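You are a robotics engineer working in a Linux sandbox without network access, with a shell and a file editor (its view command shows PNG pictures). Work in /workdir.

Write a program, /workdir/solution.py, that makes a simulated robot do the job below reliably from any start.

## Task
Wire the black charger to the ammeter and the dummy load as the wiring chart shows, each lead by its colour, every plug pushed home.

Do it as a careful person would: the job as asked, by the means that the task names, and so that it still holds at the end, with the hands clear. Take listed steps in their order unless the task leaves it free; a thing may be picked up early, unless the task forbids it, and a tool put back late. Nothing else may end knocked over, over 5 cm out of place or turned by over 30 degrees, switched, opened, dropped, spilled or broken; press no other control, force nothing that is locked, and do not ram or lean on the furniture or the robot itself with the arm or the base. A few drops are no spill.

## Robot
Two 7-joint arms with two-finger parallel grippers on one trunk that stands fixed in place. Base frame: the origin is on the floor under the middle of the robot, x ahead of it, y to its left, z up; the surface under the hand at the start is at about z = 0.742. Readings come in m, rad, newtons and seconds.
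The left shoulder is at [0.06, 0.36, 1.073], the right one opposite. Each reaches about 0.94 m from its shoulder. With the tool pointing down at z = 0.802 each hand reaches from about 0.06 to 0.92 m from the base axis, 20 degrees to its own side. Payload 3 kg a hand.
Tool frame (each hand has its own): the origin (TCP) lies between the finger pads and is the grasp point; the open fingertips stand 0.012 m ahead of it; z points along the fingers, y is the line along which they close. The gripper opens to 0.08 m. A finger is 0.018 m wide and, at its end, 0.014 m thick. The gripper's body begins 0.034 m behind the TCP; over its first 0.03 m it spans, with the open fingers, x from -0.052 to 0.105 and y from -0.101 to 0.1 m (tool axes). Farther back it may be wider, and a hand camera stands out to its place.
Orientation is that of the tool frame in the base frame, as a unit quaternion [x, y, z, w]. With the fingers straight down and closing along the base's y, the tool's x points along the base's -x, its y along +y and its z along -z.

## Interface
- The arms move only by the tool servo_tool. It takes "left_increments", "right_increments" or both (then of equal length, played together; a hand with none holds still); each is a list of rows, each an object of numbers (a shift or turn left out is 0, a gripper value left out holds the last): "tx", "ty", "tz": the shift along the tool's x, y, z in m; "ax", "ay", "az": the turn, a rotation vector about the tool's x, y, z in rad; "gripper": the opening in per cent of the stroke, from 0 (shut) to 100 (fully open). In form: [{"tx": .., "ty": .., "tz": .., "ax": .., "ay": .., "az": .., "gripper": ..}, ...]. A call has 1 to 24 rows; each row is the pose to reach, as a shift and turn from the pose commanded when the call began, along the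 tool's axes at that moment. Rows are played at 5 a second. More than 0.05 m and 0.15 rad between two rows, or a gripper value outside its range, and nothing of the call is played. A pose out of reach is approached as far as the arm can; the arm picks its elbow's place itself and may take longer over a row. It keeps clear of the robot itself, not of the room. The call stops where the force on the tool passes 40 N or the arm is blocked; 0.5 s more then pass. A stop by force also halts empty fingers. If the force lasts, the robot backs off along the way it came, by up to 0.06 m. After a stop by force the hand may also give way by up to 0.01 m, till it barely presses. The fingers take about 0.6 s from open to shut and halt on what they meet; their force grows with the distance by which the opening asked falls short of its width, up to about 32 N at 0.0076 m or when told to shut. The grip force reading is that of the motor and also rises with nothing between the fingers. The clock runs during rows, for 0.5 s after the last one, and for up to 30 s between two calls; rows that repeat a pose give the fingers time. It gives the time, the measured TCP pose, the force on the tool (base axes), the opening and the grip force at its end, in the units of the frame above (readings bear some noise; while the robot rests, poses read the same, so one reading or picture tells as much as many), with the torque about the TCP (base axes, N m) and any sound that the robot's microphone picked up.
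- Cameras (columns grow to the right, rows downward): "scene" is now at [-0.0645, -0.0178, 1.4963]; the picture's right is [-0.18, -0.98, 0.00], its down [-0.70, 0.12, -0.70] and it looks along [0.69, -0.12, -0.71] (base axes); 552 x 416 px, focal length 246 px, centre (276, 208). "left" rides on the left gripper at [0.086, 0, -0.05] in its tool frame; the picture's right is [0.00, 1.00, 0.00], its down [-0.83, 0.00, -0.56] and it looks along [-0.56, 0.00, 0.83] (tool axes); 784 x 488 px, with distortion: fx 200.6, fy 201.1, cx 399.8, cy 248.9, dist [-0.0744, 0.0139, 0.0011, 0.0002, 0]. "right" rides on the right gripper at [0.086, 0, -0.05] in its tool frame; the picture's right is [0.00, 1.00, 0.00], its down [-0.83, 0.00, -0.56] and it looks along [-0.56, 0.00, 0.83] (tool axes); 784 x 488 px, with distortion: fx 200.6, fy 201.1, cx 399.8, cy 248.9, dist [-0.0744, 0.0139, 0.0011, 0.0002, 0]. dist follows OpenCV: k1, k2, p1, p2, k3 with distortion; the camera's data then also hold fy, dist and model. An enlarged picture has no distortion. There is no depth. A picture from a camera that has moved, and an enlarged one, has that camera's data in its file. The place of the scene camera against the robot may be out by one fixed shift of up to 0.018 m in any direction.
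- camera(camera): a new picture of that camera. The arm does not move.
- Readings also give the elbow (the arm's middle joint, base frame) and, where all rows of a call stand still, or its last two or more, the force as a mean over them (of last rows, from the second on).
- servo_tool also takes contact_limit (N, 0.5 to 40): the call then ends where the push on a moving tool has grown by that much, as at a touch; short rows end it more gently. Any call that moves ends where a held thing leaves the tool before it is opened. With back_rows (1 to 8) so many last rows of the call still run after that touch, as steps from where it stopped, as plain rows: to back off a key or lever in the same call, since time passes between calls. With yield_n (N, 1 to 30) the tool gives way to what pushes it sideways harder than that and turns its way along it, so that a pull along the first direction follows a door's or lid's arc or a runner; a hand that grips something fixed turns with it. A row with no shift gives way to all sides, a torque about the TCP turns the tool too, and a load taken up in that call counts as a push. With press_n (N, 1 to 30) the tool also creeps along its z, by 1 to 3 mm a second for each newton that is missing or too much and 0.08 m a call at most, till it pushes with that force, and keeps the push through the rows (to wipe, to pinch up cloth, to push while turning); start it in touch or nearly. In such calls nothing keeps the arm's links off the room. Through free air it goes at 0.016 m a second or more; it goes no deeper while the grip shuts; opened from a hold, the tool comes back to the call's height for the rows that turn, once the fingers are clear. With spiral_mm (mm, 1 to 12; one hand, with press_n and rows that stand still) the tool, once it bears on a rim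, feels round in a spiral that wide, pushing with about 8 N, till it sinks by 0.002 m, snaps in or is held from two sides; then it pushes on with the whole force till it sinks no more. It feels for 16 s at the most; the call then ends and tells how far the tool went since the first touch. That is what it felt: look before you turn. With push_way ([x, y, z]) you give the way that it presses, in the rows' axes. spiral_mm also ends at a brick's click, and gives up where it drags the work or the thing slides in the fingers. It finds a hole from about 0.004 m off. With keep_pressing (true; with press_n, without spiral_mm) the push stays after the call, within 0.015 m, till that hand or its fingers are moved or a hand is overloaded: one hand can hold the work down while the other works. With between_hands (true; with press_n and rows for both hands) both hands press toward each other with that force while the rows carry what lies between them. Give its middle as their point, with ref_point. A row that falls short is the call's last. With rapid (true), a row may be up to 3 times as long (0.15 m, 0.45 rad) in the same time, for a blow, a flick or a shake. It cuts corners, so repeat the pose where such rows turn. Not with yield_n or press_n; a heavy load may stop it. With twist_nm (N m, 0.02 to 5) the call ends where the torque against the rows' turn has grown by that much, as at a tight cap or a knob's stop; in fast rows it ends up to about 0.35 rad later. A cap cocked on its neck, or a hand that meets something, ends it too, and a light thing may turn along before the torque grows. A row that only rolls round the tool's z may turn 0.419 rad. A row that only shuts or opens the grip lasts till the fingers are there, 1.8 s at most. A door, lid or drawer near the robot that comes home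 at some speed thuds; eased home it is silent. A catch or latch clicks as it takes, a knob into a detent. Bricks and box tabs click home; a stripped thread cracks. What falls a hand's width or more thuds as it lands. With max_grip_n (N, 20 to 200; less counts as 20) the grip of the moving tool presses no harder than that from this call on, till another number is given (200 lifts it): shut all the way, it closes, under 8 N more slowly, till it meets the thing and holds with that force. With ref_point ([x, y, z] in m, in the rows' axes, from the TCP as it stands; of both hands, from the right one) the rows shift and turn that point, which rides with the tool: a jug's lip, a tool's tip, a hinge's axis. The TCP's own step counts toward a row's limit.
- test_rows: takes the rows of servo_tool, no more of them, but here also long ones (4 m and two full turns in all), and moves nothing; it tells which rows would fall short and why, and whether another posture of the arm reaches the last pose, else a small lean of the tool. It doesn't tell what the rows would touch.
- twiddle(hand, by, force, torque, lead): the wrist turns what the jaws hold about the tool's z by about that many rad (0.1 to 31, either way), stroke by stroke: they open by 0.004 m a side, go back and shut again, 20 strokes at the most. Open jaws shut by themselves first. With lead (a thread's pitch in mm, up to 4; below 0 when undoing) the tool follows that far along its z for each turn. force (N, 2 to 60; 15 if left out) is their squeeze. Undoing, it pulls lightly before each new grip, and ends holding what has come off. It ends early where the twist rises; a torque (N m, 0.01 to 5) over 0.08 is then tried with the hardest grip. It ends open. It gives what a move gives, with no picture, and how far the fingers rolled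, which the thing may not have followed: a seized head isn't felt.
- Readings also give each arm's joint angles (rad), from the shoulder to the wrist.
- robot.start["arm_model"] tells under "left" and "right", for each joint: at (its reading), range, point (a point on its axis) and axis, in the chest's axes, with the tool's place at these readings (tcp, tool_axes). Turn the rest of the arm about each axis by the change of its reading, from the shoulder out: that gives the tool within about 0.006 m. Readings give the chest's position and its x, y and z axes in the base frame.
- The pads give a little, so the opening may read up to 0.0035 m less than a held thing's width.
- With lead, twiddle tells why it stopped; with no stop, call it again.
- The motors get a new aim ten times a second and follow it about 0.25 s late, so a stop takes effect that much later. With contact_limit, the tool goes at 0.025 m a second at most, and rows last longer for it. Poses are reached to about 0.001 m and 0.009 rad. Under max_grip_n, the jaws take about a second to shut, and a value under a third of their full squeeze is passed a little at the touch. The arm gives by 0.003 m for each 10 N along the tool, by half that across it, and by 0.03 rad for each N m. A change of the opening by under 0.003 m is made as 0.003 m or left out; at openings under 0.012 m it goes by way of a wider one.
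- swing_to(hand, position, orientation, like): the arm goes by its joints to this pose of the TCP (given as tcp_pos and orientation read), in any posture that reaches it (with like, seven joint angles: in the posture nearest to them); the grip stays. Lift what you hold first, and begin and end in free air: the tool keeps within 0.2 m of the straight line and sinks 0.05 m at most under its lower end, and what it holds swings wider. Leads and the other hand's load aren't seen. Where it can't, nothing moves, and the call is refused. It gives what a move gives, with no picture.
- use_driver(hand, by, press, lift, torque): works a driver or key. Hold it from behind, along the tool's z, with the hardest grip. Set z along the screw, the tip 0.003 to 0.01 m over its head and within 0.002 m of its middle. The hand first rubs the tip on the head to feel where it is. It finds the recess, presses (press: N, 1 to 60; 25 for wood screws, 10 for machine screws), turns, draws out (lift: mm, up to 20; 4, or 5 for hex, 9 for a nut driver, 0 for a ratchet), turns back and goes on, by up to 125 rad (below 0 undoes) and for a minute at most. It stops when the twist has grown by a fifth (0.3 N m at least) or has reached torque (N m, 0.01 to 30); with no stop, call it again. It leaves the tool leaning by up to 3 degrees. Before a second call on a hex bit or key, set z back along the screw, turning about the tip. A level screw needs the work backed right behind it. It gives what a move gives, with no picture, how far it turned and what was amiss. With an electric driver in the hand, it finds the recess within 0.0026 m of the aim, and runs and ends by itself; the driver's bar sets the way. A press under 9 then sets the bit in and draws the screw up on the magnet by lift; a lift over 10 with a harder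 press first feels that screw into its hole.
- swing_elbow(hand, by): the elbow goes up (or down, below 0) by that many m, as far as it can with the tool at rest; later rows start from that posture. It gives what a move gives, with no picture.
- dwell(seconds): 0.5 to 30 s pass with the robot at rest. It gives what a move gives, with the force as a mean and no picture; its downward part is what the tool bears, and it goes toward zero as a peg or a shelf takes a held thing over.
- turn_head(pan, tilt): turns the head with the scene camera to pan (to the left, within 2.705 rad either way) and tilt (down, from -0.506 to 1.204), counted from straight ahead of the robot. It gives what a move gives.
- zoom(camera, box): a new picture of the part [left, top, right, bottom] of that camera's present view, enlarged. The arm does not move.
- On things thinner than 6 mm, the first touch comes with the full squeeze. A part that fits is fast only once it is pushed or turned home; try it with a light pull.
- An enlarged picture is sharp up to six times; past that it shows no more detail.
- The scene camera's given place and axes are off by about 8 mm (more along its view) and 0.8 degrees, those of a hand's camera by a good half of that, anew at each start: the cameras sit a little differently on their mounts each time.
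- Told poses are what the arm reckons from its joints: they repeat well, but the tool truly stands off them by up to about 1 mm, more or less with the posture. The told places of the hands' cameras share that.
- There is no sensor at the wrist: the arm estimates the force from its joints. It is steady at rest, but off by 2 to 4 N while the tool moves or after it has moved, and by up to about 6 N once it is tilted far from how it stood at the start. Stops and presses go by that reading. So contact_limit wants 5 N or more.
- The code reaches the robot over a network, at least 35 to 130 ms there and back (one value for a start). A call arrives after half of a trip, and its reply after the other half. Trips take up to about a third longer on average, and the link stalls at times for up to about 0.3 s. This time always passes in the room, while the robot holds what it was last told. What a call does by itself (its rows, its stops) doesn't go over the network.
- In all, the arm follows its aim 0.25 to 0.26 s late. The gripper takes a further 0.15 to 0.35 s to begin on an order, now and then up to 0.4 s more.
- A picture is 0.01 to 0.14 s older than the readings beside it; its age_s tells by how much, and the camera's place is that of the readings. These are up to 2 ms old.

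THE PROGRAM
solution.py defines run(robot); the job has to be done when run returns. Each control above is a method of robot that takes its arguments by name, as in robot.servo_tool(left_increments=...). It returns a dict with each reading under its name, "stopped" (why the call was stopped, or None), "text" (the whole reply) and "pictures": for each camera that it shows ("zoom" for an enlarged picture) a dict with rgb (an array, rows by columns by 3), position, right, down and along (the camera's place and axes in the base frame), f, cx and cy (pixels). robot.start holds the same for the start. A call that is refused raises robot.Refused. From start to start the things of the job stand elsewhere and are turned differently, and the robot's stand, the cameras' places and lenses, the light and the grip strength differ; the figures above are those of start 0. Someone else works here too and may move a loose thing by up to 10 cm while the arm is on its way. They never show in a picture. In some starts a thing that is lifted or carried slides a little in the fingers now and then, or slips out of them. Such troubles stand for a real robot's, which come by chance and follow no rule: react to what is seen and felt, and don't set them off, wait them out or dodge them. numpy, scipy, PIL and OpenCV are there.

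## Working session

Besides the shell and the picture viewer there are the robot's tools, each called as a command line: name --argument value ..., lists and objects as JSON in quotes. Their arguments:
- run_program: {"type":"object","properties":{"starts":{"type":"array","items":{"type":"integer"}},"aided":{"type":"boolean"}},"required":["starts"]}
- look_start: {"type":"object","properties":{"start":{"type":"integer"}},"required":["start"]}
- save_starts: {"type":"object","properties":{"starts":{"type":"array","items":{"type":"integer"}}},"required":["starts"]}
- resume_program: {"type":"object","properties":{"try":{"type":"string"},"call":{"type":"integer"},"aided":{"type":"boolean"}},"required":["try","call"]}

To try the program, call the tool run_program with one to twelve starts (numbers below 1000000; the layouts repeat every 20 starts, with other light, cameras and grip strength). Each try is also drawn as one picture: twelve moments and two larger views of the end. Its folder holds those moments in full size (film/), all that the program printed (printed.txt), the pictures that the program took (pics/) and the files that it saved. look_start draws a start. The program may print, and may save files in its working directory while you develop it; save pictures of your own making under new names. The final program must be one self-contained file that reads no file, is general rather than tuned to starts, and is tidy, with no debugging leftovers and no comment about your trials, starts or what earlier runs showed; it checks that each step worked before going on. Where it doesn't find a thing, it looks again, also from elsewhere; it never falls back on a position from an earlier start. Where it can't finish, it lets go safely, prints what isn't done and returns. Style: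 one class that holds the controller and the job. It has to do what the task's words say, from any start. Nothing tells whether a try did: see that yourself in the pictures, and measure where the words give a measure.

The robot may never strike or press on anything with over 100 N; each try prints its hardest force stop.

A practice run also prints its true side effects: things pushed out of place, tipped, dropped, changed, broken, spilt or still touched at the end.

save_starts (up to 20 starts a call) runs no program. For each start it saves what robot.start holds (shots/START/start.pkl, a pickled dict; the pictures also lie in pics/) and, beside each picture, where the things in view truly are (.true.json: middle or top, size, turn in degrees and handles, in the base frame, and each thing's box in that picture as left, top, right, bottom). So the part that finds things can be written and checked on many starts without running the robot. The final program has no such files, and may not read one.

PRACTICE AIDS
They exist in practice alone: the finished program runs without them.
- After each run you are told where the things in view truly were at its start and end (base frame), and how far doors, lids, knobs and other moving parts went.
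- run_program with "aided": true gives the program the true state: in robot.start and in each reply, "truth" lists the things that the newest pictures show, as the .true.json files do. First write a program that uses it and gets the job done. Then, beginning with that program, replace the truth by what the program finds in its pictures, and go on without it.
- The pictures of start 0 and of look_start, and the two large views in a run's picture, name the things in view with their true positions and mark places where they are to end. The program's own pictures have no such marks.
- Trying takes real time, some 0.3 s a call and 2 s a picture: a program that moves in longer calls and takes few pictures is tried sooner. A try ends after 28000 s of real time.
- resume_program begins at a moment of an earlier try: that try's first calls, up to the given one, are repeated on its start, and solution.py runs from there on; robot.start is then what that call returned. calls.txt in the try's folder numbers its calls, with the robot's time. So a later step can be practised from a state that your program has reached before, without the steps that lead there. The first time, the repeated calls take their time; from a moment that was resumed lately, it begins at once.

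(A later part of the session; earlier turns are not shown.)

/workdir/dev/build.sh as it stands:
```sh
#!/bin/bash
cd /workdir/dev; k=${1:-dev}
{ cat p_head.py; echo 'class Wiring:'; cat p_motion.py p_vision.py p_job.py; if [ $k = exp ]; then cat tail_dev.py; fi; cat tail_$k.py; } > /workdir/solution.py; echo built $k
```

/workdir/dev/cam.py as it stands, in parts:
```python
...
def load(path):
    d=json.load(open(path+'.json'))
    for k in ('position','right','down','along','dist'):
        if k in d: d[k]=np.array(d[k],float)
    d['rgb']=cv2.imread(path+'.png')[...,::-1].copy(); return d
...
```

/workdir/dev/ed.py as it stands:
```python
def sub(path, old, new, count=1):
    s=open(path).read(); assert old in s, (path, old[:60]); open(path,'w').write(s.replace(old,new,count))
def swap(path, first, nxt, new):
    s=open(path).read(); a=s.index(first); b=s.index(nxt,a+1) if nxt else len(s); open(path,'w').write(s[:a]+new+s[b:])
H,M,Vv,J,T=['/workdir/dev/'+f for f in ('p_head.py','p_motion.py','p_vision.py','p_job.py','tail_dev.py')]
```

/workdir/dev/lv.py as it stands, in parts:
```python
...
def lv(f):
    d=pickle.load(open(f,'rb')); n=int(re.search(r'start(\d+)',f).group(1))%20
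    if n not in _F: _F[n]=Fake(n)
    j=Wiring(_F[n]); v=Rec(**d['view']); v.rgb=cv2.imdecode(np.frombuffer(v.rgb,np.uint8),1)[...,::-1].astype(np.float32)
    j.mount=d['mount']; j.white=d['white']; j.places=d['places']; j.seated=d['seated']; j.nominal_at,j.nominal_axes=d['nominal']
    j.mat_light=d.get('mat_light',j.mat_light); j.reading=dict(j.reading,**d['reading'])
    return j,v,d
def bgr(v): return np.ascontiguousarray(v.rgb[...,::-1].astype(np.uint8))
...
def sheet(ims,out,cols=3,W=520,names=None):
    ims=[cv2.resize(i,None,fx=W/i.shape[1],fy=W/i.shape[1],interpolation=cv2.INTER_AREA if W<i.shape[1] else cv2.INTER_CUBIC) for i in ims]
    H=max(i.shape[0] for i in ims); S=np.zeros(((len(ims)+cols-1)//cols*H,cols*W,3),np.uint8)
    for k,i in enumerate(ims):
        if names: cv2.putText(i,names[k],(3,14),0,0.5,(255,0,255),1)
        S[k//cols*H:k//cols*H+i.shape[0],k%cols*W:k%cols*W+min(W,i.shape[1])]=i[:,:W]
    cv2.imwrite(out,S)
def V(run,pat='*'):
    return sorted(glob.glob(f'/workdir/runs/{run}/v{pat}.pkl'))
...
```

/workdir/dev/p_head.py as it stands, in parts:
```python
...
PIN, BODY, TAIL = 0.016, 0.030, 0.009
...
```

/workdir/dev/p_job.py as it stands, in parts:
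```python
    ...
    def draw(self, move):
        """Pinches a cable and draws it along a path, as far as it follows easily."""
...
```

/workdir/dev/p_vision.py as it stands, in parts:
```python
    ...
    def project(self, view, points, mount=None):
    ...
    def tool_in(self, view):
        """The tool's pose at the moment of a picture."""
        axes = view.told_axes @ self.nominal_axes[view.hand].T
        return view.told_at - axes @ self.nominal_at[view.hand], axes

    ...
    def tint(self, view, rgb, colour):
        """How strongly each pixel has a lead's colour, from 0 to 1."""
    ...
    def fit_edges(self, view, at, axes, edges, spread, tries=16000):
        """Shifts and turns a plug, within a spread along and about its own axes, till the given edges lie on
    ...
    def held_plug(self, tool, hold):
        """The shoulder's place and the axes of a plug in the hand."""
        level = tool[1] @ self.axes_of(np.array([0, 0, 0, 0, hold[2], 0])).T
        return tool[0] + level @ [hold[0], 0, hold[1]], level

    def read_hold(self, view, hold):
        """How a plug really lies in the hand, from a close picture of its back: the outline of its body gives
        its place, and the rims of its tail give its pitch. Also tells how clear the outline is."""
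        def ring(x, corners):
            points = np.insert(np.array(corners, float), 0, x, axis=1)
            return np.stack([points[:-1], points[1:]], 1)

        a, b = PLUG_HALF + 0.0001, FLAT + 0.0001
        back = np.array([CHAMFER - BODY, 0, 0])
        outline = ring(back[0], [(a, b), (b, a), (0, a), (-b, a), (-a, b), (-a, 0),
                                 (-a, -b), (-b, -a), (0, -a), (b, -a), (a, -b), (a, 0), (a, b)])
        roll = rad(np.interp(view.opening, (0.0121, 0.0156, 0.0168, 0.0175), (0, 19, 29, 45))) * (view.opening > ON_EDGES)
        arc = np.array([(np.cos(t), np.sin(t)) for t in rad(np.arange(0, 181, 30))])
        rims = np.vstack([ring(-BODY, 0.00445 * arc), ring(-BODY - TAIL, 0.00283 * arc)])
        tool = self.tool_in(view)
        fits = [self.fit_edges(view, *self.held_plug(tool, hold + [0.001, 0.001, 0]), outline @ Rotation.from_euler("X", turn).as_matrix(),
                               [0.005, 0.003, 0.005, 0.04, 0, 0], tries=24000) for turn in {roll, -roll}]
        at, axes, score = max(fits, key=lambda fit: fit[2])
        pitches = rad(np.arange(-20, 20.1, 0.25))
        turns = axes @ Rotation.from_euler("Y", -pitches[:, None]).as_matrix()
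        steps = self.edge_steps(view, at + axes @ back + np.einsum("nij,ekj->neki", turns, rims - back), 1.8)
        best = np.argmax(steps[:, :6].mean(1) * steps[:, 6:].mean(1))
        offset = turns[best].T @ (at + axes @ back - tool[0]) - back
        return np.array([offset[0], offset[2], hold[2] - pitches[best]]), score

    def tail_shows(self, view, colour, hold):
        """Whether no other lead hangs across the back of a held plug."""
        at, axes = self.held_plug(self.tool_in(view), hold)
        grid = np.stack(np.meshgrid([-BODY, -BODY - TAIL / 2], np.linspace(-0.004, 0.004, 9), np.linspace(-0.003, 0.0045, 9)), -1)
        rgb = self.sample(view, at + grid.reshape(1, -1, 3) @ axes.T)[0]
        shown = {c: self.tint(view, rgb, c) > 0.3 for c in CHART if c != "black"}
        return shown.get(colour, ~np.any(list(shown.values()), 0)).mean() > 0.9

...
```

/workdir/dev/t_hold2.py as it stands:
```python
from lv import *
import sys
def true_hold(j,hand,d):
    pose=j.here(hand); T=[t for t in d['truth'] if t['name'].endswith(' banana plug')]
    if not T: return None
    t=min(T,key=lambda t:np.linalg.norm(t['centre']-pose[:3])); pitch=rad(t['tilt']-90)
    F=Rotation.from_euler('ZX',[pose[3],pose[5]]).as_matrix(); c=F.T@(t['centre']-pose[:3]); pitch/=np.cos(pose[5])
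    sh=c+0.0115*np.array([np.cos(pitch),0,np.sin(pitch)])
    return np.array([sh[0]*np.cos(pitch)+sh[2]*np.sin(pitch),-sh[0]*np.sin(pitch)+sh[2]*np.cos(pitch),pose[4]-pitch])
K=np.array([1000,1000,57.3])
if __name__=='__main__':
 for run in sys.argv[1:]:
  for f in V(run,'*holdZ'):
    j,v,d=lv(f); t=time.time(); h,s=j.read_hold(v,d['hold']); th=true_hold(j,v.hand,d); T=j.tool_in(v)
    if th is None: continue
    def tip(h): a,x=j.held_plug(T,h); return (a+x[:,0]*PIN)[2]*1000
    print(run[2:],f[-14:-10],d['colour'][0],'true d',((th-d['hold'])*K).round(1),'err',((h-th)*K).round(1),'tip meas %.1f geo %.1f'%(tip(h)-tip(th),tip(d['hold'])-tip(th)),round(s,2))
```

```bash
cd /workdir; grep -E "hold|INSERT|picked|Trying" runs/036_start33/printed.txt | sed 's/  */ /g' | cut -c1-150 | sed -n 3,45p
```

```text
[ 330.9] picked err [0.2 0. ] hold [ 21.465 -12.9 27.143] w 0.0123 grip 29.4
[ 335.9] hold [ 21.5 -12.9 27.1] > [ 22. -13. 27.4] err [ 0.7 -0.2 0.4] w 0.0122
[ 347.2] INSERT True [ 1.7 0.3 -0.1] 10/-1@-3.2 10/-1@1.7 -1/2@1.7
[ 381.8] picked err [ 0.7 -0.4] hold [ 22.0363 -12.8 27.0166] w 0.0122 grip 29.0
[ 388.6] hold [ 22. -12.8 27. ] > [29.3 -7.3 28.3] err [ 9.1 10.6 10.4] w 0.0118
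[ 414.2] INSERT False [ 4.7 1.1 -0.4] 9/-3@-3.2 17/-4@-2.5 22/-2@-0.5 25/-1@1.1 26/-2@2.7 30/-1@3.9 32/-1@4.7 3/9@4.7 2/6@4.7 3/1@4.7
[ 417.7] hold [29.3 -7.3 28.3] > unclear err [18.2 7.2 14.2] w 0.012
Trying again: the yellow plug didn't go into the load
[ 504.6] picked err [-0.5 0.1] hold [ 21.9691 -12.5 27.0434] w 0.0121 grip 29.0
[ 512.1] hold [ 22. -12.5 27. ] > [ 22.8 -12.9 27.3] err [1.1 0.1 0.2] w 0.0121
[ 522.1] INSERT True [0.8 0. 0.1] 8/-4@-3.4 8/-0@0.9 4/0@0.8
[ 559.0] picked err [-0.2 -0.8] hold [ 21.7057 -12.6 26.787 ] w 0.0121 grip 29.2
[ 571.3] hold [ 21.7 -12.6 26.8] > [ 22.9 -13.1 27.3] err [1.3 0.2 0.3] w 0.0121
[ 583.3] INSERT True [ 2.1 -0.2 -0.3] 9/-3@-2.8 18/-5@-2.1 13/-2@2.1 4/4@2.1 0/2@2.1
[ 629.7] picked err [-0.4 -0.5] hold [ 21.6389 -12.5 27.2606] w 0.0121 grip 29.0
[ 644.1] hold [ 21.6 -12.5 27.3] > [ 23.1 -15.2 21.3] err [ 1.7 -1.2 0.2] w 0.0121
[ 656.4] INSERT True [ 2.3 0.6 -0.5] 12/2@-2.3 17/3@-1.7 15/1@2.3 3/-1@2.3
[ 701.1] picked err [ 0.4 -1. ] hold [-12.5281 -12. 7.9516] w 0.0127 grip 29.7
Trying again: a cable is caught
[ 747.1] picked err [ 0.3 -0.6] hold [ 9.844 -12.2 -19.8035] w 0.0121 grip 28.8
[ 789.7] picked err [ 0.3 -0.8] hold [ 21.5636 -12.4 26.8501] w 0.0122 grip 28.9
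[ 799.1] hold [ 21.6 -12.4 26.9] > [ 22.4 -11.7 29.6] err [-0.3 0.4 0.4] w 0.0121
[ 810.2] INSERT True [0.5 0.4 0.3] 9/-2@-4.3 7/1@0.5 3/1@0.5
[ 847.7] picked err [-0.3 0.1] hold [ 21.6443 -13.5 26.9252] w 0.0122 grip 28.6
[ 862.7] hold [ 21.6 -13.5 26.9] > unclear err [1.8 1.6 7.6] w 0.0121
[ 876.2] INSERT False [-9.8 0.2 -2.6] 10/-4@-10.5 15/-4@-9.6 3/4@-9.8 1/3@-9.8
[ 879.5] hold [ 21.6 -13.5 26.9] > unclear err [2.6 2.1 9.1] w 0.012
Trying again: the green plug didn't go into the load
[ 928.7] picked err [ 1.1 -1. ] hold [-12.5263 -11.3 7.9185] w 0.0122 grip 29.0
[ 982.0] picked err [-0.2 0.1] hold [ 21.2276 -12.6 27.0425] w 0.0121 grip 28.6
[ 993.4] hold [ 21.2 -12.6 27. ] > unclear err [-0.7 -0.5 -3.1] w 0.0121
[1022.5] INSERT True [ 4.1 4.7 -0.7] 10/3@-2.7 13/3@0.6 18/2@4.3 -1/-5@4.1 2/-2@4.1
[1071.5] picked err [ 0. -0.3] hold [ 21.8659 -11.4 27.2712] w 0.0121 grip 28.8
[1081.8] hold [ 21.9 -11.4 27.3] > [ 22.4 -11.6 27.3] err [1.2 0. 0.4] w 0.0121
[1093.0] INSERT True [ 0.6 -0.1 -0.1] 10/-4@-3.2 6/-1@0.6 1/2@0.6
[1136.5] picked err [0. 0.] hold [ 22.0319 -12.5 27.0096] w 0.0121 grip 29.1
[1150.2] hold [ 22. -12.5 27. ] > [ 21.7 -14.2 22.5] err [ 0.3 -0.4 -0.5] w 0.0121
[1161.4] INSERT True [1. 0.5 0.4] 10/4@-3.1 8/0@1.0 -2/-3@1.0 3/0@1.0
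```

View /workdir/runs/036_start33/film.png

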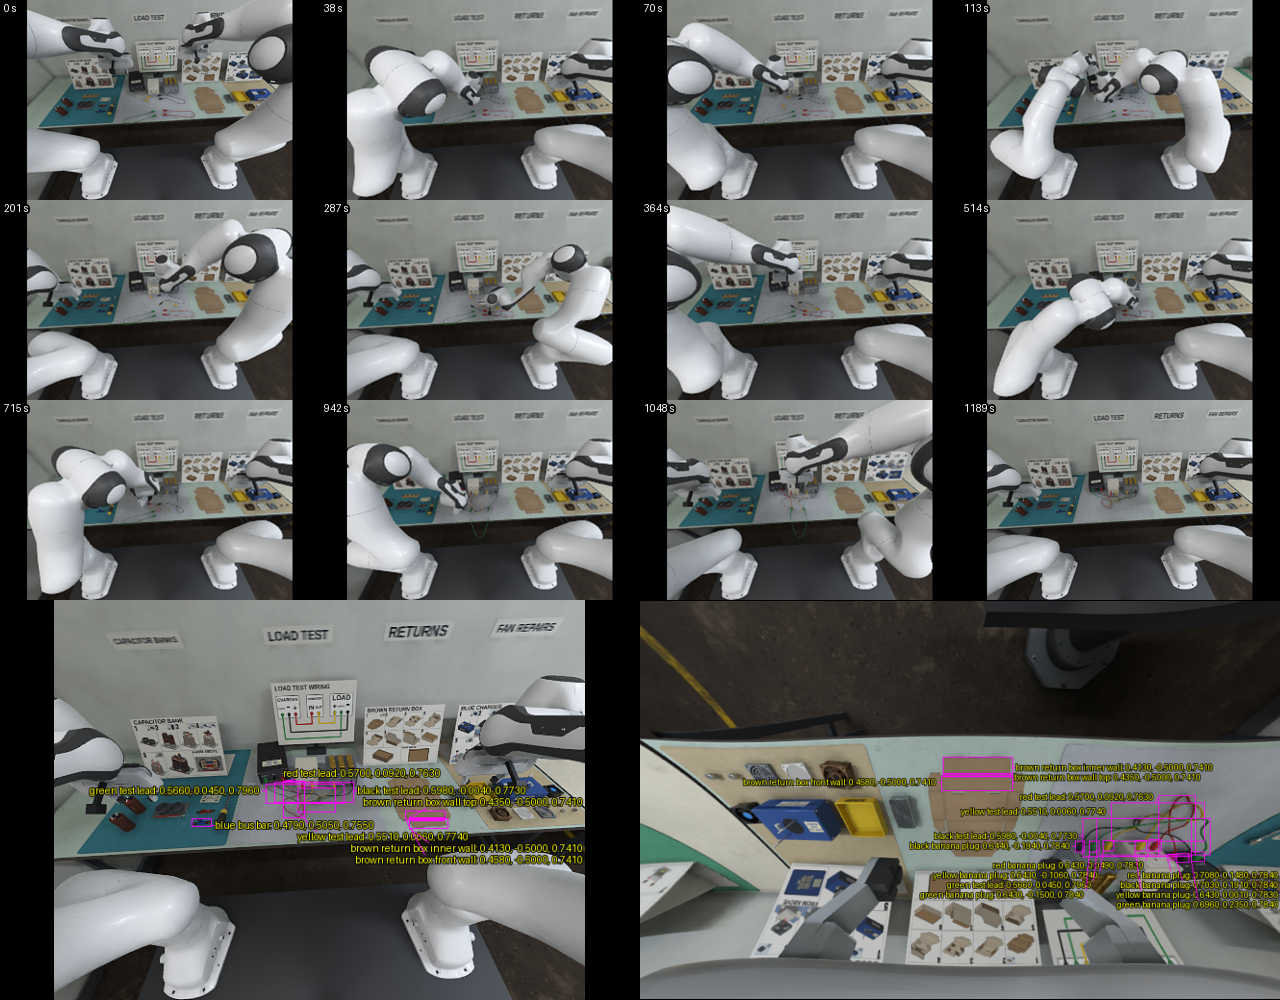

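```bash
cd /workdir/dev; cat > t_h5.py <<'E'
from t_hold2 import *
ims=[];names=[]
for a in sys.argv[1:]:
    r,ns=a.split(':')
    for f in ([V(r,'%03d_*'%int(n))[0] for n in ns.split(',')] if ns else V(r,'*holdZ')):
        j,v,d=lv(f); j.aim[v.hand]=np.zeros(6); h,s=j.read_hold(v,d['hold']); th=true_hold(j,v.hand,d); ok=j.tail_shows(v,d['colour'],h)
        if not ns and ok and s>1.2 and np.abs((h-th)*K).max()<3: continue
        print(r,f[-14:-10],v.opening,(h*K).round(1),((h-th)*K).round(1),round(s,2),ok)
        T=j.tool_in(v); at,ax=j.held_plug(T,h); im=np.clip((bgr(v)/255.)**0.7*255,0,255).astype(np.uint8); draw(j,v,im,at,ax); 
        a2,x2=j.held_plug(T,th); c=j.project(v,a2+x2@[-BODY,0,0]); cv2.circle(im,tuple(int(q) for q in c),3,(255,255,0),-1)
        ims.append(cv2.getRectSubPix(im,(400,400),(float(c[0]),float(c[1])))); names.append(f[-14:-10])
sheet(ims,'/workdir/pics/s.png',4,330,names)
E
python3 t_h5.py 036_start33: 036_start34: 036_start36: 036_start38:
```

```text
036_start33 v046 0.0118 [29.1 -7.3 28.3] [ 8.9 10.6 10.4] 1.3 True
036_start33 v047 0.012 [36.6 -0.6 46.8] [25.6 13.8 32.7] 1.09 False
036_start33 v092 0.0121 [ 21.9 -15.6  19.7] [ 2.  -0.5  0.4] 1.15 True
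036_start33 v093 0.012 [ 21.4 -16.3  18.7] [ 2.4 -0.8  0.9] 1.1 True
036_start33 v105 0.0121 [ 23.5 -11.8  29.8] [ 1.5  0.3 -0.3] 1.17 True
036_start34 v046 0.0119 [ 31.6 -13.3  41.5] [ 7.6  0.5 20.3] 1.18 True
036_start36 v063 0.012 [ 26.  -13.9  26.6] [ 3.5 -1.1 -0.6] 1.18 True
036_start38 v056 0.0122 [ 22.8 -13.4  26.1] [ 2.  -0.2  4. ] 1.29 True
```

View /workdir/pics/s.png

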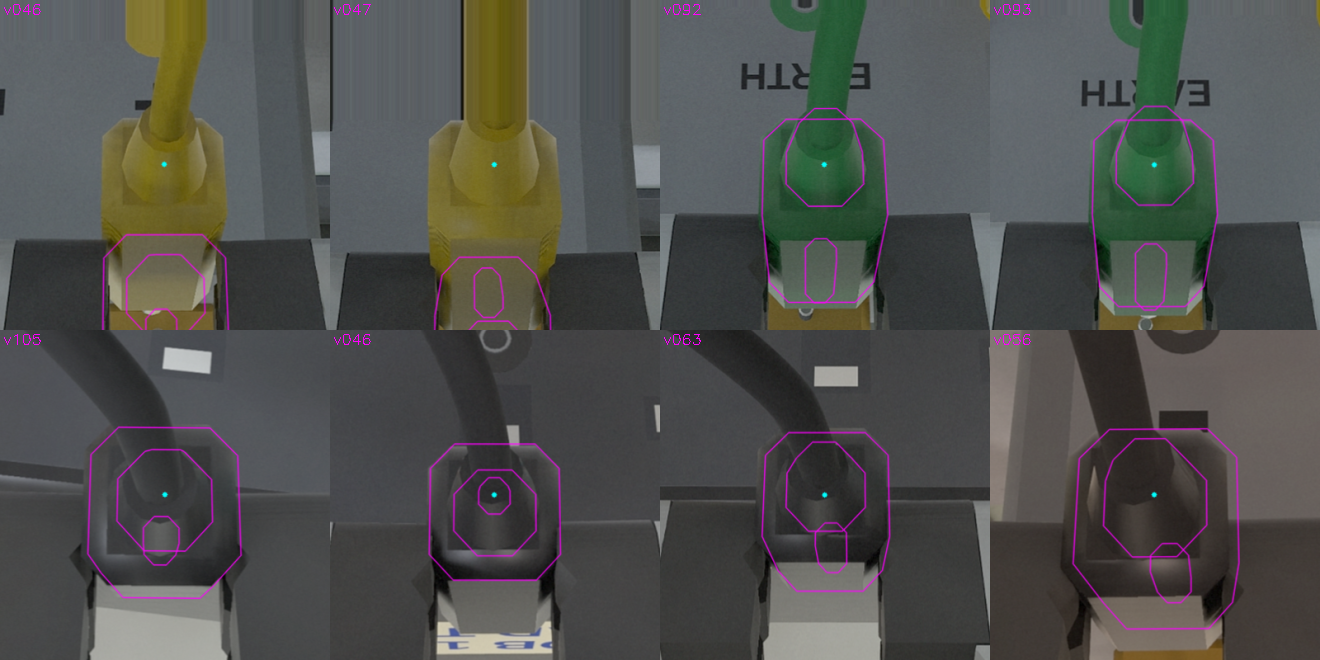

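```bash
cd /workdir/dev; cat > t_h6.py <<'E'
from t_hold2 import *
import copy
mode=sys.argv[1]
src=open('/workdir/dev/p_vision.py').read()
rows=[]
for r in sys.argv[2:]:
    for f in V(r,'*holdZ'):
        j,v,d=lv(f)
        if 'colour' not in d or d['colour']=='black' or not 0.011<v.opening<0.0175: continue
        j.aim[v.hand]=np.zeros(6); th=true_hold(j,v.hand,d)
        if th is None: continue
        w=copy.copy(v)
        if mode!='old':
            t=j.tint(v,cv2.GaussianBlur(v.rgb,(0,0),1),d['colour'])
            w.rgb=(v.rgb*(0.15+0.85*t**2)[...,None]).astype(np.float32)
            fe=j.fit_edges
            j.fit_edges=lambda view,at,axes,edges,spread,tries: fe(view,at,axes,edges,[0.005,0.003,0.009,0.04,0,0],tries)
        h,s=j.read_hold(w,d['hold']); ok=j.tail_shows(v,d['colour'],h)
        rows.append((r,f[-14:-10],d['colour'],(h-th)*K,s,ok,(d['hold']-th)*K))
pickle.dump(rows,open('/tmp/h_%s.pkl'%mode,'wb'))
E
R="016_start17 016_start5 017_start12 017_start7 018_start18 018_start19 027_start13 027_start18 031_start9 035_start14 035_start2 035_start8 035_start9 036_start33 036_start34 036_start36 036_start38"
(time python3 t_h6.py old $R) 2>&1 | grep real & python3 t_h6.py new $R; wait
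cat > t_h7.py <<'E'
import pickle,sys,numpy as np
np.set_printoptions(precision=1,suppress=True)
A=[pickle.load(open('/tmp/h_%s.pkl'%m,'rb')) for m in sys.argv[1:]]
for a,m in zip(A,sys.argv[1:]):
    e=np.array([r[3] for r in a]); s=np.array([r[4] for r in a]); good=np.abs(e).max(1)<3.5
    print(m,len(a),'good',good.sum(),'mean',e[good].mean(0),'sd',e[good].std(0),'score good pct',np.percentile(s[good],[0,5,25,50]).round(2).tolist())
for rs in zip(*A):
    if any(np.abs(r[3]).max()>3.5 or r[4]<1.2 or not r[5] for r in rs): print(rs[0][:3],'prior',rs[0][6],*['| %s %.2f %d'%(r[3],r[4],r[5]) for r in rs])
E
python3 t_h7.py old new
```

```text
real	0m38.597s
old 128 good 112 mean [0.  0.1 0.2] sd [0.8 0.7 0.5] score good pct [1.05, 1.21, 1.46, 1.57]
new 128 good 115 mean [ 0.3  0.1 -0.1] sd [0.9 0.7 0.6] score good pct [1.03, 1.18, 1.38, 1.64]
('016_start17', 'v031', 'yellow') prior [-0.4 -0.4 -0.1] | [-0.3  1.  -6.9] 1.26 1 | [ -2.3   3.1 -19.1] 1.60 1
('016_start17', 'v032', 'yellow') prior [ 0.1  1.7 -8. ] | [-0.2  2.3 -8.3] 1.26 1 | [-0.4  2.3 -8. ] 1.62 1
('016_start17', 'v077', 'yellow') prior [ -1.2  -4.4 -16.3] | [ -0.2   3.  -35.1] 1.04 1 | [-2.2 -0.   3.7] 1.60 1
('016_start17', 'v098', 'yellow') prior [-2.  -2.2 -6.6] | [-1.9  1.1 -9.1] 1.38 0 | [-1.4  1.  -7.1] 1.52 0
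('016_start17', 'v099', 'yellow') prior [-1.3  1.  -8.7] | [-2.1  1.1 -6.7] 1.19 0 | [-0.5  0.6 -5.5] 1.30 0
('016_start17', 'v105', 'yellow') prior [-0.7  0.6  0.1] | [ -3.7   1.6 -14.6] 1.20 0 | [ -3.4   1.5 -14.6] 1.32 0
('016_start17', 'v106', 'yellow') prior [-11.6   2.6 -54.6] | [-11.    6.1 -41.9] 0.73 1 | [-10.1   2.3 -44.1] 0.82 1
('016_start17', 'v117', 'yellow') prior [-0.1 -0.8 -1.4] | [1.5 1.8 1.4] 1.49 0 | [ 0.3 -0.5  1.4] 1.49 0
('016_start17', 'v156', 'green') prior [ 0.2 -0.2  0.1] | [ 0.9 -0.5 -0.1] 1.46 1 | [ 1.5 -0.4 -1.1] 1.19 1
('016_start5', 'v096', 'green') prior [-5.6 -1.7 -5.1] | [0.1 0.6 0.7] 1.27 1 | [ 3.5  0.8 10.7] 0.99 1
('016_start5', 'v103', 'green') prior [-1.1  0.1  0.4] | [ -4.8   2.8 -16.6] 1.29 0 | [ -4.2   2.5 -17.6] 1.26 0
('017_start12', 'v112', 'green') prior [-1.3  0.6  0. ] | [-0.6  0.6  0. ] 1.45 1 | [ 0.1  0.5 -0.2] 1.20 1
('017_start7', 'v085', 'green') prior [-11.2  -0.7   5.3] | [-2.8  0.  12.3] 1.11 1 | [-6.4  7.2 13.6] 0.74 0
('017_start7', 'v086', 'green') prior [-2.5 -0.2 23.6] | [ 2.3  4.6 17.1] 0.86 1 | [ 4.2  8.9 34.9] 0.70 0
('017_start7', 'v091', 'green') prior [ 1.6 -5.3 17.1] | [ 0.2 -1.1 -1.4] 1.16 1 | [-0.3 -0.7 -2.1] 1.23 1
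('017_start7', 'v092', 'green') prior [ 1.3 -4.6 16.9] | [ 0.6 -0.6 -2.4] 1.05 1 | [-0.4 -0.1 -2.4] 1.20 1
('017_start7', 'v097', 'green') prior [ 1.4 -2.3 14.4] | [ 1.  -1.4  5.6] 1.09 1 | [ 0.6 -0.3 -1.4] 1.08 1
('017_start7', 'v098', 'green') prior [ 1.9 -2.4 14.1] | [ 1.8 -1.7  6.4] 1.08 1 | [ 1.2 -0.5 -1.6] 1.03 1
('027_start18', 'v068', 'green') prior [-1.2  1.6 -0.6] | [ 0.1  1.3 -0.4] 1.21 1 | [ 0.2  1.2 -0.4] 1.17 1
('035_start14', 'v096', 'red') prior [ 3.8 -0.2 23.7] | [ 6.3 -2.8 33.2] 1.34 1 | [ 6.3 -2.7 33.2] 1.64 1
('035_start8', 'v051', 'yellow') prior [ -2.1  -4.4 -11.9] | [-0.  -0.7  4.1] 1.83 1 | [-0.1 -0.4  0.6] 1.86 1
('035_start9', 'v055', 'green') prior [-0.3  1.5  2.9] | [ 1.  -0.6  0.4] 1.30 1 | [ 1.2 -0.5 -0.1] 1.15 1
('036_start33', 'v046', 'yellow') prior [1.8 5.1 9.2] | [ 8.9 10.6 10.4] 1.30 1 | [ 2.8 -1.3  0.2] 1.40 1
('036_start33', 'v047', 'yellow') prior [18.2  7.2 14.2] | [25.6 13.8 32.7] 1.09 0 | [21.  15.  -4.1] 1.11 0
('036_start33', 'v092', 'green') prior [1.8 1.6 7.6] | [ 2.  -0.5  0.4] 1.15 1 | [ 2.5 -0.5 -0.1] 1.10 1
('036_start33', 'v093', 'green') prior [2.6 2.1 9.1] | [ 2.4 -0.8  0.9] 1.10 1 | [ 3.5 -1.  -0.4] 1.07 1
```

```bash
cd /workdir/dev; python3 - <<'E'
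from ed import *
sub(Vv,'''        fits = [self.fit_edges(view, *self.held_plug(tool, hold + [0.001, 0.001, 0]), outline @ Rotation.from_euler("X", turn).as_matrix(),
                               [0.005, 0.003, 0.005, 0.04, 0, 0], tries=24000) for turn in {roll, -roll}]
''','''        expected = self.held_plug(tool, hold + [0.001, 0.001, 0])
        fits = [self.fit_edges(view, *expected, outline @ Rotation.from_euler("X", turn).as_matrix(),
                               [0.005, 0.003, 0.005, 0.04, 0, 0], tries=24000) for turn in {roll, -roll}]
''')
E
./build.sh dev
```

```text
built dev
```

run_program --starts '[20,23,24,25,26,27,30,37]' --aided true

```text
start 20: the program ran to its end; ended at 813 s after 366 calls; force stops 0; side effects: none; picture: runs/037_start20/film.png
truly, at the start (base frame, m): red test lead middle [0.656, -0.366, 0.745]; red banana plug middle [0.647, -0.216, 0.748], turned 99.0 degrees; red banana plug middle [0.691, -0.219, 0.748], turned 85.0 degrees; black test lead middle [0.654, -0.269, 0.745]; black banana plug middle [0.597, -0.131, 0.748], turned -112.0 degrees; black banana plug middle [0.641, -0.119, 0.748], turned -72.0 degrees; yellow test lead middle [0.583, 0.113, 0.744]; yellow banana plug middle [0.624, -0.029, 0.748], turned -90.0 degrees; yellow banana plug middle [0.667, -0.013, 0.748], turned -65.0 degrees; green test lead middle [0.523, 0.155, 0.745]; green banana plug middle [0.5, 0.0, 0.748], turned -74.0 degrees; green banana plug middle [0.541, 0.012, 0.748], turned 53.0 degrees; brown return box left front ear middle [0.557, -0.5, 0.741], turned to -0.0 degrees (shut 90.0, open 0.0); nut spinner middle [0.65, 0.312, 0.757], turned 0.0 degrees; brown return box left side middle [0.626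, -0.499, 0.741], turned to 0.0 degrees (shut 90.0, open 0.0); brown return box left back ear middle [0.693, -0.5, 0.741], turned to 0.0 degrees (shut 90.0, open 0.0)
truly, at the end (base frame, m): red test lead middle [0.65, -0.063, 0.766]; red banana plug middle [0.743, -0.051, 0.784], turned -119.0 degrees; red banana plug middle [0.764, 0.043, 0.784], turned 103.0 degrees; black test lead middle [0.681, -0.094, 0.777]; black banana plug middle [0.756, 0.087, 0.784], turned 110.0 degrees; black banana plug middle [0.743, -0.293, 0.784], turned -96.0 degrees; yellow test lead middle [0.647, -0.098, 0.766]; yellow banana plug middle [0.743, -0.206, 0.784], turned -123.0 degrees; yellow banana plug middle [0.743, -0.099, 0.783], turned -54.0 degrees; green test lead middle [0.662, -0.063, 0.775]; green banana plug middle [0.746, 0.13, 0.784], turned 92.0 degrees; green banana plug middle [0.743, -0.25, 0.784], turned -168.0 degrees; brown return box inner wall middle [0.513, -0.604, 0.741], turned to 0.0 degrees (shut 90.0, open 0.0); brown return box wall top middle [0.535, -0.604, 0.741], turned to 0.0 degrees (shut 90.0, open 0.0); brown return box left front ear middle [0.557, -0.504, 0.742], turned to 0.0 degrees (shut 90.0, open 0.0); brown return box front wall middle [0.558, -0.604, 0.741], turned to -0.0 degrees (shut 90.0, open 0.0)
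truly, parts that move: brown return box left front ear turns from 90 (shut) to 0 (open) degrees: -0 at the start, -0 to -0 on the way, 0 at the end; brown return box left side turns from 90 (shut) to 0 (open) degrees: 0 at the start, 0 to 0 on the way, -0 at the end; brown return box left back ear turns from 90 (shut) to 0 (open) degrees: 0 at the start, 0 to 0 on the way, 0 at the end; brown return box left lid wing turns from 90 (shut) to 0 (open) degrees: 0 at the start, 0 to 0 on the way, 0 at the end; brown return box inner wall turns from 90 (shut) to 0 (open) degrees: 0 at the start, 0 to 0 on the way, 0 at the end; brown return box wall top turns from 90 (shut) to 0 (open) degrees: -0 at the start, -0 to -0 on the way, 0 at the end; brown return box front wall turns from 90 (shut) to 0 (open) degrees: -0 at the start, -0 to -0 on the way, -0 at the end






















































































































































































































































































































































































































































































































































































































































































































































































































































































































































































































































































































































































































































































































































































































































































































































































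









































































































































































































































































































































































































































































































































































































































































































































































































































































































































































































end

start 23: the program ran to its end; ended at 844 s after 388 calls; force stops 0; side effects: none; picture: runs/037_start23/film.png
truly, at the start (base frame, m): red test lead middle [0.429, -0.234, 0.743]; red banana plug middle [0.453, -0.086, 0.748], turned -179.0 degrees; red banana plug middle [0.497, -0.1, 0.748], turned -163.0 degrees; black test lead middle [0.601, -0.204, 0.744]; black banana plug middle [0.624, -0.055, 0.748], turned -107.0 degrees; black banana plug middle [0.668, -0.069, 0.748], turned -109.0 degrees; yellow test lead middle [0.542, 0.191, 0.745]; yellow banana plug middle [0.559, 0.041, 0.748], turned -84.0 degrees; yellow banana plug middle [0.603, 0.054, 0.748], turned -71.0 degrees; green test lead middle [0.485, 0.162, 0.745]; green banana plug middle [0.435, 0.017,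 0.748], turned -122.0 degrees; green banana plug middle [0.482, 0.015, 0.748], turned -138.0 degrees; tested charger middle [0.795, 0.158, 0.786], turned -80.0 degrees; nut spinner middle [0.599, 0.362, 0.757], turned 0.0 degrees; brown return box left front ear middle [0.507, -0.449, 0.741], turned to -0.0 degrees (shut 90.0, open 0.0); brown return box left side middle [0.576, -0.449, 0.741], turned to 0.0 degrees (shut 90.0, open 0.0)
truly, at the end (base frame, m): red test lead middle [0.536, 0.055, 0.76]; red banana plug middle [0.666, 0.092, 0.784], turned 91.0 degrees; red banana plug middle [0.693, -0.001, 0.784], turned -82.0 degrees; black test lead middle [0.598, -0.062, 0.765]; black banana plug middle [0.693, -0.244, 0.784], turned -111.0 degrees; black banana plug middle [0.659, 0.135, 0.784], turned 106.0 degrees; yellow test lead middle [0.563, -0.054, 0.757]; yellow banana plug middle [0.693, -0.156, 0.784], turned 46.0 degrees; yellow banana plug middle [0.693, -0.049, 0.784], turned -68.0 degrees; green test lead middle [0.591, -0.018, 0.765]; green banana plug middle [0.651, 0.178, 0.784], turned 37.0 degrees; green banana plug middle [0.693, -0.199, 0.784], turned -95.0 degrees; brown return box inner wall middle [0.463, -0.55, 0.741], turned to 0.0 degrees (shut 90.0, open 0.0); brown return box wall top middle [0.485, -0.55, 0.741], turned to -0.0 degrees (shut 90.0, open 0.0); brown return box front wall middle [0.508, -0.55, 0.741], turned to -0.0 degrees (shut 90.0, open 0.0); brown return box left front ear middle [0.507, -0.449, 0.741], turned to -0.0 degrees (shut 90.0, open 0.0)
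truly, parts that move: brown return box left front ear turns from 90 (shut) to 0 (open) degrees: -0 at the start, -0 to -0 on the way, -0 at the end; brown return box left side turns from 90 (shut) to 0 (open) degrees: 0 at the start, 0 to 0 on the way, 0 at the end; brown return box left back ear turns from 90 (shut) to 0 (open) degrees: 0 at the start, 0 to 0 on the way, 0 at the end; brown return box inner wall turns from 90 (shut) to 0 (open) degrees: 0 at the start, 0 to 0 on the way, 0 at the end; brown return box wall top turns from 90 (shut) to 0 (open) degrees: -0 at the start, -0 to -0 on the way, -0 at the end; brown return box front wall turns from 90 (shut) to 0 (open) degrees: -0 at the start, -0 to -0 on the way, -0 at the end; brown return box left lid wing turns from 90 (shut) to 0 (open) degrees: 0 at the start, 0 to 0 on the way, 0 at the end





















































































































































































































































































































































































































































































































































































































































































































































































































































































































































































































































































































































































































































































































































































































































































































































































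










































































































































































































































































































































































































































































































































































































































































































































































































































































































































































































end

start 24: the program ran to its end; ended at 1209 s after 539 calls; force stops 0; side effects: none; picture: runs/037_start24/film.png
truly, at the start (base frame, m): red test lead middle [0.323, -0.371, 0.744]; red banana plug middle [0.332, -0.221, 0.748], turned -94.0 degrees; red banana plug middle [0.377, -0.231, 0.748], turned -101.0 degrees; black test lead middle [0.472, -0.331, 0.744]; black banana plug middle [0.462, -0.209, 0.748], turned -55.0 degrees; black banana plug middle [0.502, -0.186, 0.748], turned -68.0 degrees; yellow test lead middle [0.399, 0.136, 0.744]; yellow banana plug middle [0.426, -0.012, 0.748], turned -72.0 degrees; yellow banana plug middle [0.47, 0.004, 0.748], turned -70.0 degrees; green test lead middle [0.449, 0.045, 0.745]; green banana plug middle [0.413, -0.098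, 0.748], turned -88.0 degrees; green banana plug middle [0.459, -0.102, 0.748], turned -95.0 degrees; brown return box left back ear middle [0.493, -0.499, 0.741], turned to 0.0 degrees (shut 90.0, open 0.0); brown return box left lid wing middle [0.56, -0.51, 0.741], turned to 0.0 degrees (shut 90.0, open 0.0); brown return box left side middle [0.426, -0.499, 0.741], turned to 0.0 degrees (shut 90.0, open 0.0); brown return box left front ear middle [0.357, -0.499, 0.741], turned to -0.0 degrees (shut 90.0, open 0.0)
truly, at the end (base frame, m): red test lead middle [0.415, -0.028, 0.757]; red banana plug middle [0.572, 0.033, 0.784], turned 104.0 degrees; red banana plug middle [0.543, -0.051, 0.784], turned -94.0 degrees; black test lead middle [0.471, -0.116, 0.77]; black banana plug middle [0.543, -0.294, 0.783], turned 118.0 degrees; black banana plug middle [0.561, 0.076, 0.784], turned 102.0 degrees; yellow test lead middle [0.399, -0.157, 0.757]; yellow banana plug middle [0.544, -0.206, 0.784], turned 76.0 degrees; yellow banana plug middle [0.544, -0.099, 0.783], turned 44.0 degrees; green test lead middle [0.492, -0.039, 0.767]; green banana plug middle [0.55, 0.118, 0.784], turned -79.0 degrees; green banana plug middle [0.543, -0.25, 0.784], turned 87.0 degrees; brown return box left front ear middle [0.357, -0.499, 0.741], turned to -0.0 degrees (shut 90.0, open 0.0); brown return box left side middle [0.426, -0.499, 0.741], turned to 0.0 degrees (shut 90.0, open 0.0); brown return box front wall middle [0.358, -0.6, 0.741], turned to -0.0 degrees (shut 90.0, open 0.0); brown return box wall top middle [0.335, -0.6, 0.741], turned to -0.0 degrees (shut 90.0, open 0.0)
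truly, parts that move: brown return box left back ear turns from 90 (shut) to 0 (open) degrees: 0 at the start, 0 to 0 on the way, 0 at the end; brown return box left lid wing turns from 90 (shut) to 0 (open) degrees: 0 at the start, 0 to 0 on the way, 0 at the end; brown return box left side turns from 90 (shut) to 0 (open) degrees: 0 at the start, 0 to 0 on the way, 0 at the end; brown return box left front ear turns from 90 (shut) to 0 (open) degrees: -0 at the start, -0 to -0 on the way, -0 at the end; brown return box front wall turns from 90 (shut) to 0 (open) degrees: -0 at the start, -0 to -0 on the way, -0 at the end; brown return box wall top turns from 90 (shut) to 0 (open) degrees: -0 at the start, -0 to -0 on the way, -0 at the end












































































































































































































































































































































































































































































































































































































































































































































































































































































































































































































































































































































































































































































































































































































































































































































































































































































































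



















































































































































































































































































































































































































































































































































































































































































































































































































































































end

start 25: the program ran to its end; ended at 1002 s after 451 calls; force stops 0; side effects: none; picture: runs/037_start25/film.png
truly, at the start (base frame, m): red test lead middle [0.398, -0.316, 0.744]; red banana plug middle [0.353, -0.173, 0.748], turned -81.0 degrees; red banana plug middle [0.398, -0.166, 0.748], turned -90.0 degrees; black test lead middle [0.578, -0.333, 0.744]; black banana plug middle [0.52, -0.195, 0.748], turned -84.0 degrees; black banana plug middle [0.564, -0.184, 0.748], turned -74.0 degrees; yellow test lead middle [0.533, 0.195, 0.744]; yellow banana plug middle [0.482, 0.053, 0.748], turned -101.0 degrees; yellow banana plug middle [0.527, 0.044, 0.748], turned -101.0 degrees; green test lead middle [0.401, 0.116, 0.744]; green banana plug middle [0.379, -0.032, 0.748], turned -89.0 degrees; green banana plug middle [0.425, -0.032, 0.748], turned -90.0 degrees; tested charger middle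 [0.744, 0.149, 0.786], turned -88.0 degrees; brown return box left side middle [0.476, -0.449, 0.741], turned to 0.0 degrees (shut 90.0, open 0.0); brown return box left back ear middle [0.544, -0.45, 0.741], turned to 0.0 degrees (shut 90.0, open 0.0); brown return box left front ear middle [0.407, -0.449, 0.741], turned to 0.0 degrees (shut 90.0, open 0.0)
truly, at the end (base frame, m): red test lead middle [0.468, 0.029, 0.762]; red banana plug middle [0.593, -0.001, 0.784], turned -89.0 degrees; red banana plug middle [0.607, 0.101, 0.784], turned -147.0 degrees; black test lead middle [0.53, -0.05, 0.763]; black banana plug middle [0.593, -0.244, 0.784], turned 95.0 degrees; black banana plug middle [0.606, 0.145, 0.783], turned -121.0 degrees; yellow test lead middle [0.453, -0.072, 0.759]; yellow banana plug middle [0.593, -0.156, 0.784], turned -40.0 degrees; yellow banana plug middle [0.593, -0.049, 0.784], turned 64.0 degrees; green test lead middle [0.496, -0.004, 0.768]; green banana plug middle [0.593, -0.2, 0.784], turned -171.0 degrees; green banana plug middle [0.605, 0.189, 0.784], turned -80.0 degrees; brown return box inner wall middle [0.365, -0.549, 0.741], turned to 0.0 degrees (shut 90.0, open 0.0); brown return box wall top middle [0.387, -0.549, 0.741], turned to 0.0 degrees (shut 90.0, open 0.0); brown return box front wall middle [0.409, -0.55, 0.741], turned to -0.0 degrees (shut 90.0, open 0.0); blue bus bar middle [0.429, 0.455, 0.755], turned 93.0 degrees
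truly, parts that move: brown return box left side turns from 90 (shut) to 0 (open) degrees: 0 at the start, 0 to 0 on the way, -0 at the end; brown return box left back ear turns from 90 (shut) to 0 (open) degrees: 0 at the start, 0 to 0 on the way, 0 at the end; brown return box left front ear turns from 90 (shut) to 0 (open) degrees: 0 at the start, 0 to 0 on the way, 0 at the end; brown return box inner wall turns from 90 (shut) to 0 (open) degrees: 0 at the start, 0 to 0 on the way, 0 at the end; brown return box wall top turns from 90 (shut) to 0 (open) degrees: -0 at the start, -0 to -0 on the way, 0 at the end; brown return box front wall turns from 90 (shut) to 0 (open) degrees: -0 at the start, -0 to -0 on the way, -0 at the end; brown return box left lid wing turns from 90 (shut) to 0 (open) degrees: -0 at the start, -0 to -0 on the way, 0 at the end






















































































































































































































































































































































































































































































































































































































































































































































































































































































































































































































































































































































































































































































































































































































































































































































































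









































































































































































































































































































































































































































































































































































































































































































































































































































































































































































































end

start 26: the program ran to its end; ended at 846 s after 389 calls; force stops 0; side effects: none; picture: runs/037_start26/film.png
truly, at the start (base frame, m): red test lead middle [0.435, -0.104, 0.744]; red banana plug middle [0.368, 0.031, 0.748], turned -72.0 degrees; red banana plug middle [0.412, 0.044, 0.748], turned -74.0 degrees; black test lead middle [0.565, -0.218, 0.744]; black banana plug middle [0.525, -0.074, 0.748], turned -82.0 degrees; black banana plug middle [0.571, -0.068, 0.748], turned -90.0 degrees; yellow test lead middle [0.511, 0.23, 0.744]; yellow banana plug middle [0.482, 0.083, 0.748], turned -92.0 degrees; yellow banana plug middle [0.528, 0.081, 0.748], turned -93.0 degrees; green test lead middle [0.363, 0.358, 0.744]; green banana plug middle [0.376, 0.208, 0.748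], turned -76.0 degrees; green banana plug middle [0.42, 0.219, 0.748], turned -77.0 degrees; tested charger middle [0.705, 0.24, 0.786], turned -90.0 degrees; nut spinner middle [0.5, 0.462, 0.757], turned 0.0 degrees; brown return box left back ear middle [0.543, -0.35, 0.741], turned to 0.0 degrees (shut 90.0, open 0.0); brown return box left side middle [0.476, -0.349, 0.741], turned to 0.0 degrees (shut 90.0, open 0.0)
truly, at the end (base frame, m): red test lead middle [0.453, 0.131, 0.76]; red banana plug middle [0.593, 0.099, 0.784], turned -116.0 degrees; red banana plug middle [0.568, 0.196, 0.783], turned -121.0 degrees; black test lead middle [0.479, 0.041, 0.759]; black banana plug middle [0.568, 0.24, 0.784], turned 105.0 degrees; black banana plug middle [0.593, -0.144, 0.784], turned -99.0 degrees; yellow test lead middle [0.453, 0.027, 0.757]; yellow banana plug middle [0.593, -0.056, 0.784], turned -112.0 degrees; yellow banana plug middle [0.593, 0.051, 0.784], turned -78.0 degrees; green test lead middle [0.478, 0.089, 0.763]; green banana plug middle [0.593, -0.1, 0.784], turned -127.0 degrees; green banana plug middle [0.568, 0.284, 0.784], turned -84.0 degrees; blue bus bar middle [0.43, 0.555, 0.755], turned 93.0 degrees; brown return box right front ear middle [0.407, -0.55, 0.741], turned to -0.0 degrees (shut 90.0, open 0.0); brown return box inner wall middle [0.363, -0.45, 0.741], turned to 0.0 degrees (shut 90.0, open 0.0); brown return box wall top middle [0.385, -0.45, 0.741], turned to 0.0 degrees (shut 90.0, open 0.0)
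truly, parts that move: brown return box left back ear turns from 90 (shut) to 0 (open) degrees: 0 at the start, 0 to 0 on the way, 0 at the end; brown return box left side turns from 90 (shut) to 0 (open) degrees: 0 at the start, 0 to 0 on the way, -0 at the end; brown return box right front ear turns from 90 (shut) to 0 (open) degrees: -0 at the start, -0 to -0 on the way, -0 at the end; brown return box inner wall turns from 90 (shut) to 0 (open) degrees: 0 at the start, 0 to 0 on the way, 0 at the end; brown return box wall top turns from 90 (shut) to 0 (open) degrees: -0 at the start, -0 to -0 on the way, 0 at the end; brown return box front wall turns from 90 (shut) to 0 (open) degrees: -0 at the start, -0 to -0 on the way, -0 at the end; brown return box left lid wing turns from 90 (shut) to 0 (open) degrees: 0 at the start, 0 to 0 on the way, 0 at the end; brown return box left front ear turns from 90 (shut) to 0 (open) degrees: -0 at the start, -0 to -0 on the way, -0 at the end





















































































































































































































































































































































































































































































































































































































































































































































































































































































































































































































































































































































































































































































































































































































































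










































































































































































































































































































































































































































































































































































































































































































































































































































































































































































































































































































































end

start 27: the program ran to its end; ended at 875 s after 402 calls; force stops 0; side effects: none; picture: runs/037_start27/film.png
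truly, at the start (base frame, m): red test lead middle [0.535, -0.299, 0.744]; red banana plug middle [0.486, -0.157, 0.748], turned -76.0 degrees; red banana plug middle [0.531, -0.149, 0.748], turned -79.0 degrees; black test lead middle [0.663, -0.173, 0.744]; black banana plug middle [0.612, -0.032, 0.748], turned -78.0 degrees; black banana plug middle [0.657, -0.023, 0.748], turned -79.0 degrees; yellow test lead middle [0.566, 0.123, 0.744]; yellow banana plug middle [0.507, -0.019, 0.748], turned -96.0 degrees; yellow banana plug middle [0.553, -0.022, 0.748], turned -97.0 degrees; green test lead middle [0.464, 0.2, 0.744]; green banana plug middle [0.467, 0.049, 0.748], turned -80.0 degrees; green banana plug middle [0.512, 0.057, 0.748], turned -87.0 degrees; brown return box left side middle [0.576, -0.399, 0.741], turned to -0.0 degrees (shut 90.0, open 0.0); brown return box left front ear middle [0.507, -0.399, 0.741], turned to -0.0 degrees (shut 90.0, open 0.0); brown return box left back ear middle [0.643, -0.399, 0.741], turned to 0.0 degrees (shut 90.0, open 0.0); brown return box left lid wing middle [0.709, -0.409, 0.741], turned to 0.0 degrees (shut 90.0, open 0.0)
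truly, at the end (base frame, m): red test lead middle [0.573, 0.062, 0.76]; red banana plug middle [0.723, 0.149, 0.784], turned 91.0 degrees; red banana plug middle [0.693, 0.049, 0.784], turned -91.0 degrees; black test lead middle [0.626, -0.015, 0.766]; black banana plug middle [0.693, -0.194, 0.784], turned -105.0 degrees; black banana plug middle [0.722, 0.192, 0.784], turned -116.0 degrees; yellow test lead middle [0.636, 0.022, 0.757]; yellow banana plug middle [0.693, 0.001, 0.784], turned 97.0 degrees; yellow banana plug middle [0.692, -0.106, 0.784], turned 93.0 degrees; green test lead middle [0.604, 0.046, 0.76]; green banana plug middle [0.693, -0.15, 0.784], turned -96.0 degrees; green banana plug middle [0.72, 0.236, 0.784], turned -39.0 degrees; brown return box inner wall middle [0.463, -0.5, 0.741], turned to 0.0 degrees (shut 90.0, open 0.0); brown return box wall top middle [0.485, -0.5, 0.741], turned to 0.0 degrees (shut 90.0, open 0.0); brown return box front wall middle [0.508, -0.5, 0.741], turned to -0.0 degrees (shut 90.0, open 0.0); blue bus bar middle [0.529, 0.505, 0.755], turned 93.0 degrees
truly, parts that move: brown return box left side turns from 90 (shut) to 0 (open) degrees: -0 at the start, -0 to -0 on the way, -0 at the end; brown return box left front ear turns from 90 (shut) to 0 (open) degrees: -0 at the start, -0 to -0 on the way, -0 at the end; brown return box left back ear turns from 90 (shut) to 0 (open) degrees: 0 at the start, 0 to 0 on the way, 0 at the end; brown return box left lid wing turns from 90 (shut) to 0 (open) degrees: 0 at the start, 0 to 0 on the way, 0 at the end; brown return box inner wall turns from 90 (shut) to 0 (open) degrees: -0 at the start, -0 to -0 on the way, 0 at the end; brown return box wall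 top turns from 90 (shut) to 0 (open) degrees: -0 at the start, -0 to -0 on the way, 0 at the end; brown return box front wall turns from 90 (shut) to 0 (open) degrees: -0 at the start, -0 to -0 on the way, -0 at the end; brown return box right front ear turns from 90 (shut) to 0 (open) degrees: -0 at the start, -0 to -0 on the way, -0 at the end



































































































































































































































































































































































































































































































































































































































































































































































































































































































































































































































































































































































































































































































































































































































































































































































































































































































































































































































































































































































































































































































































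




























































































































































































































































































































































































































































end

start 30: the program ran to its end; ended at 728 s after 320 calls; force stops 0; side effects: none; picture: runs/037_start30/film.png
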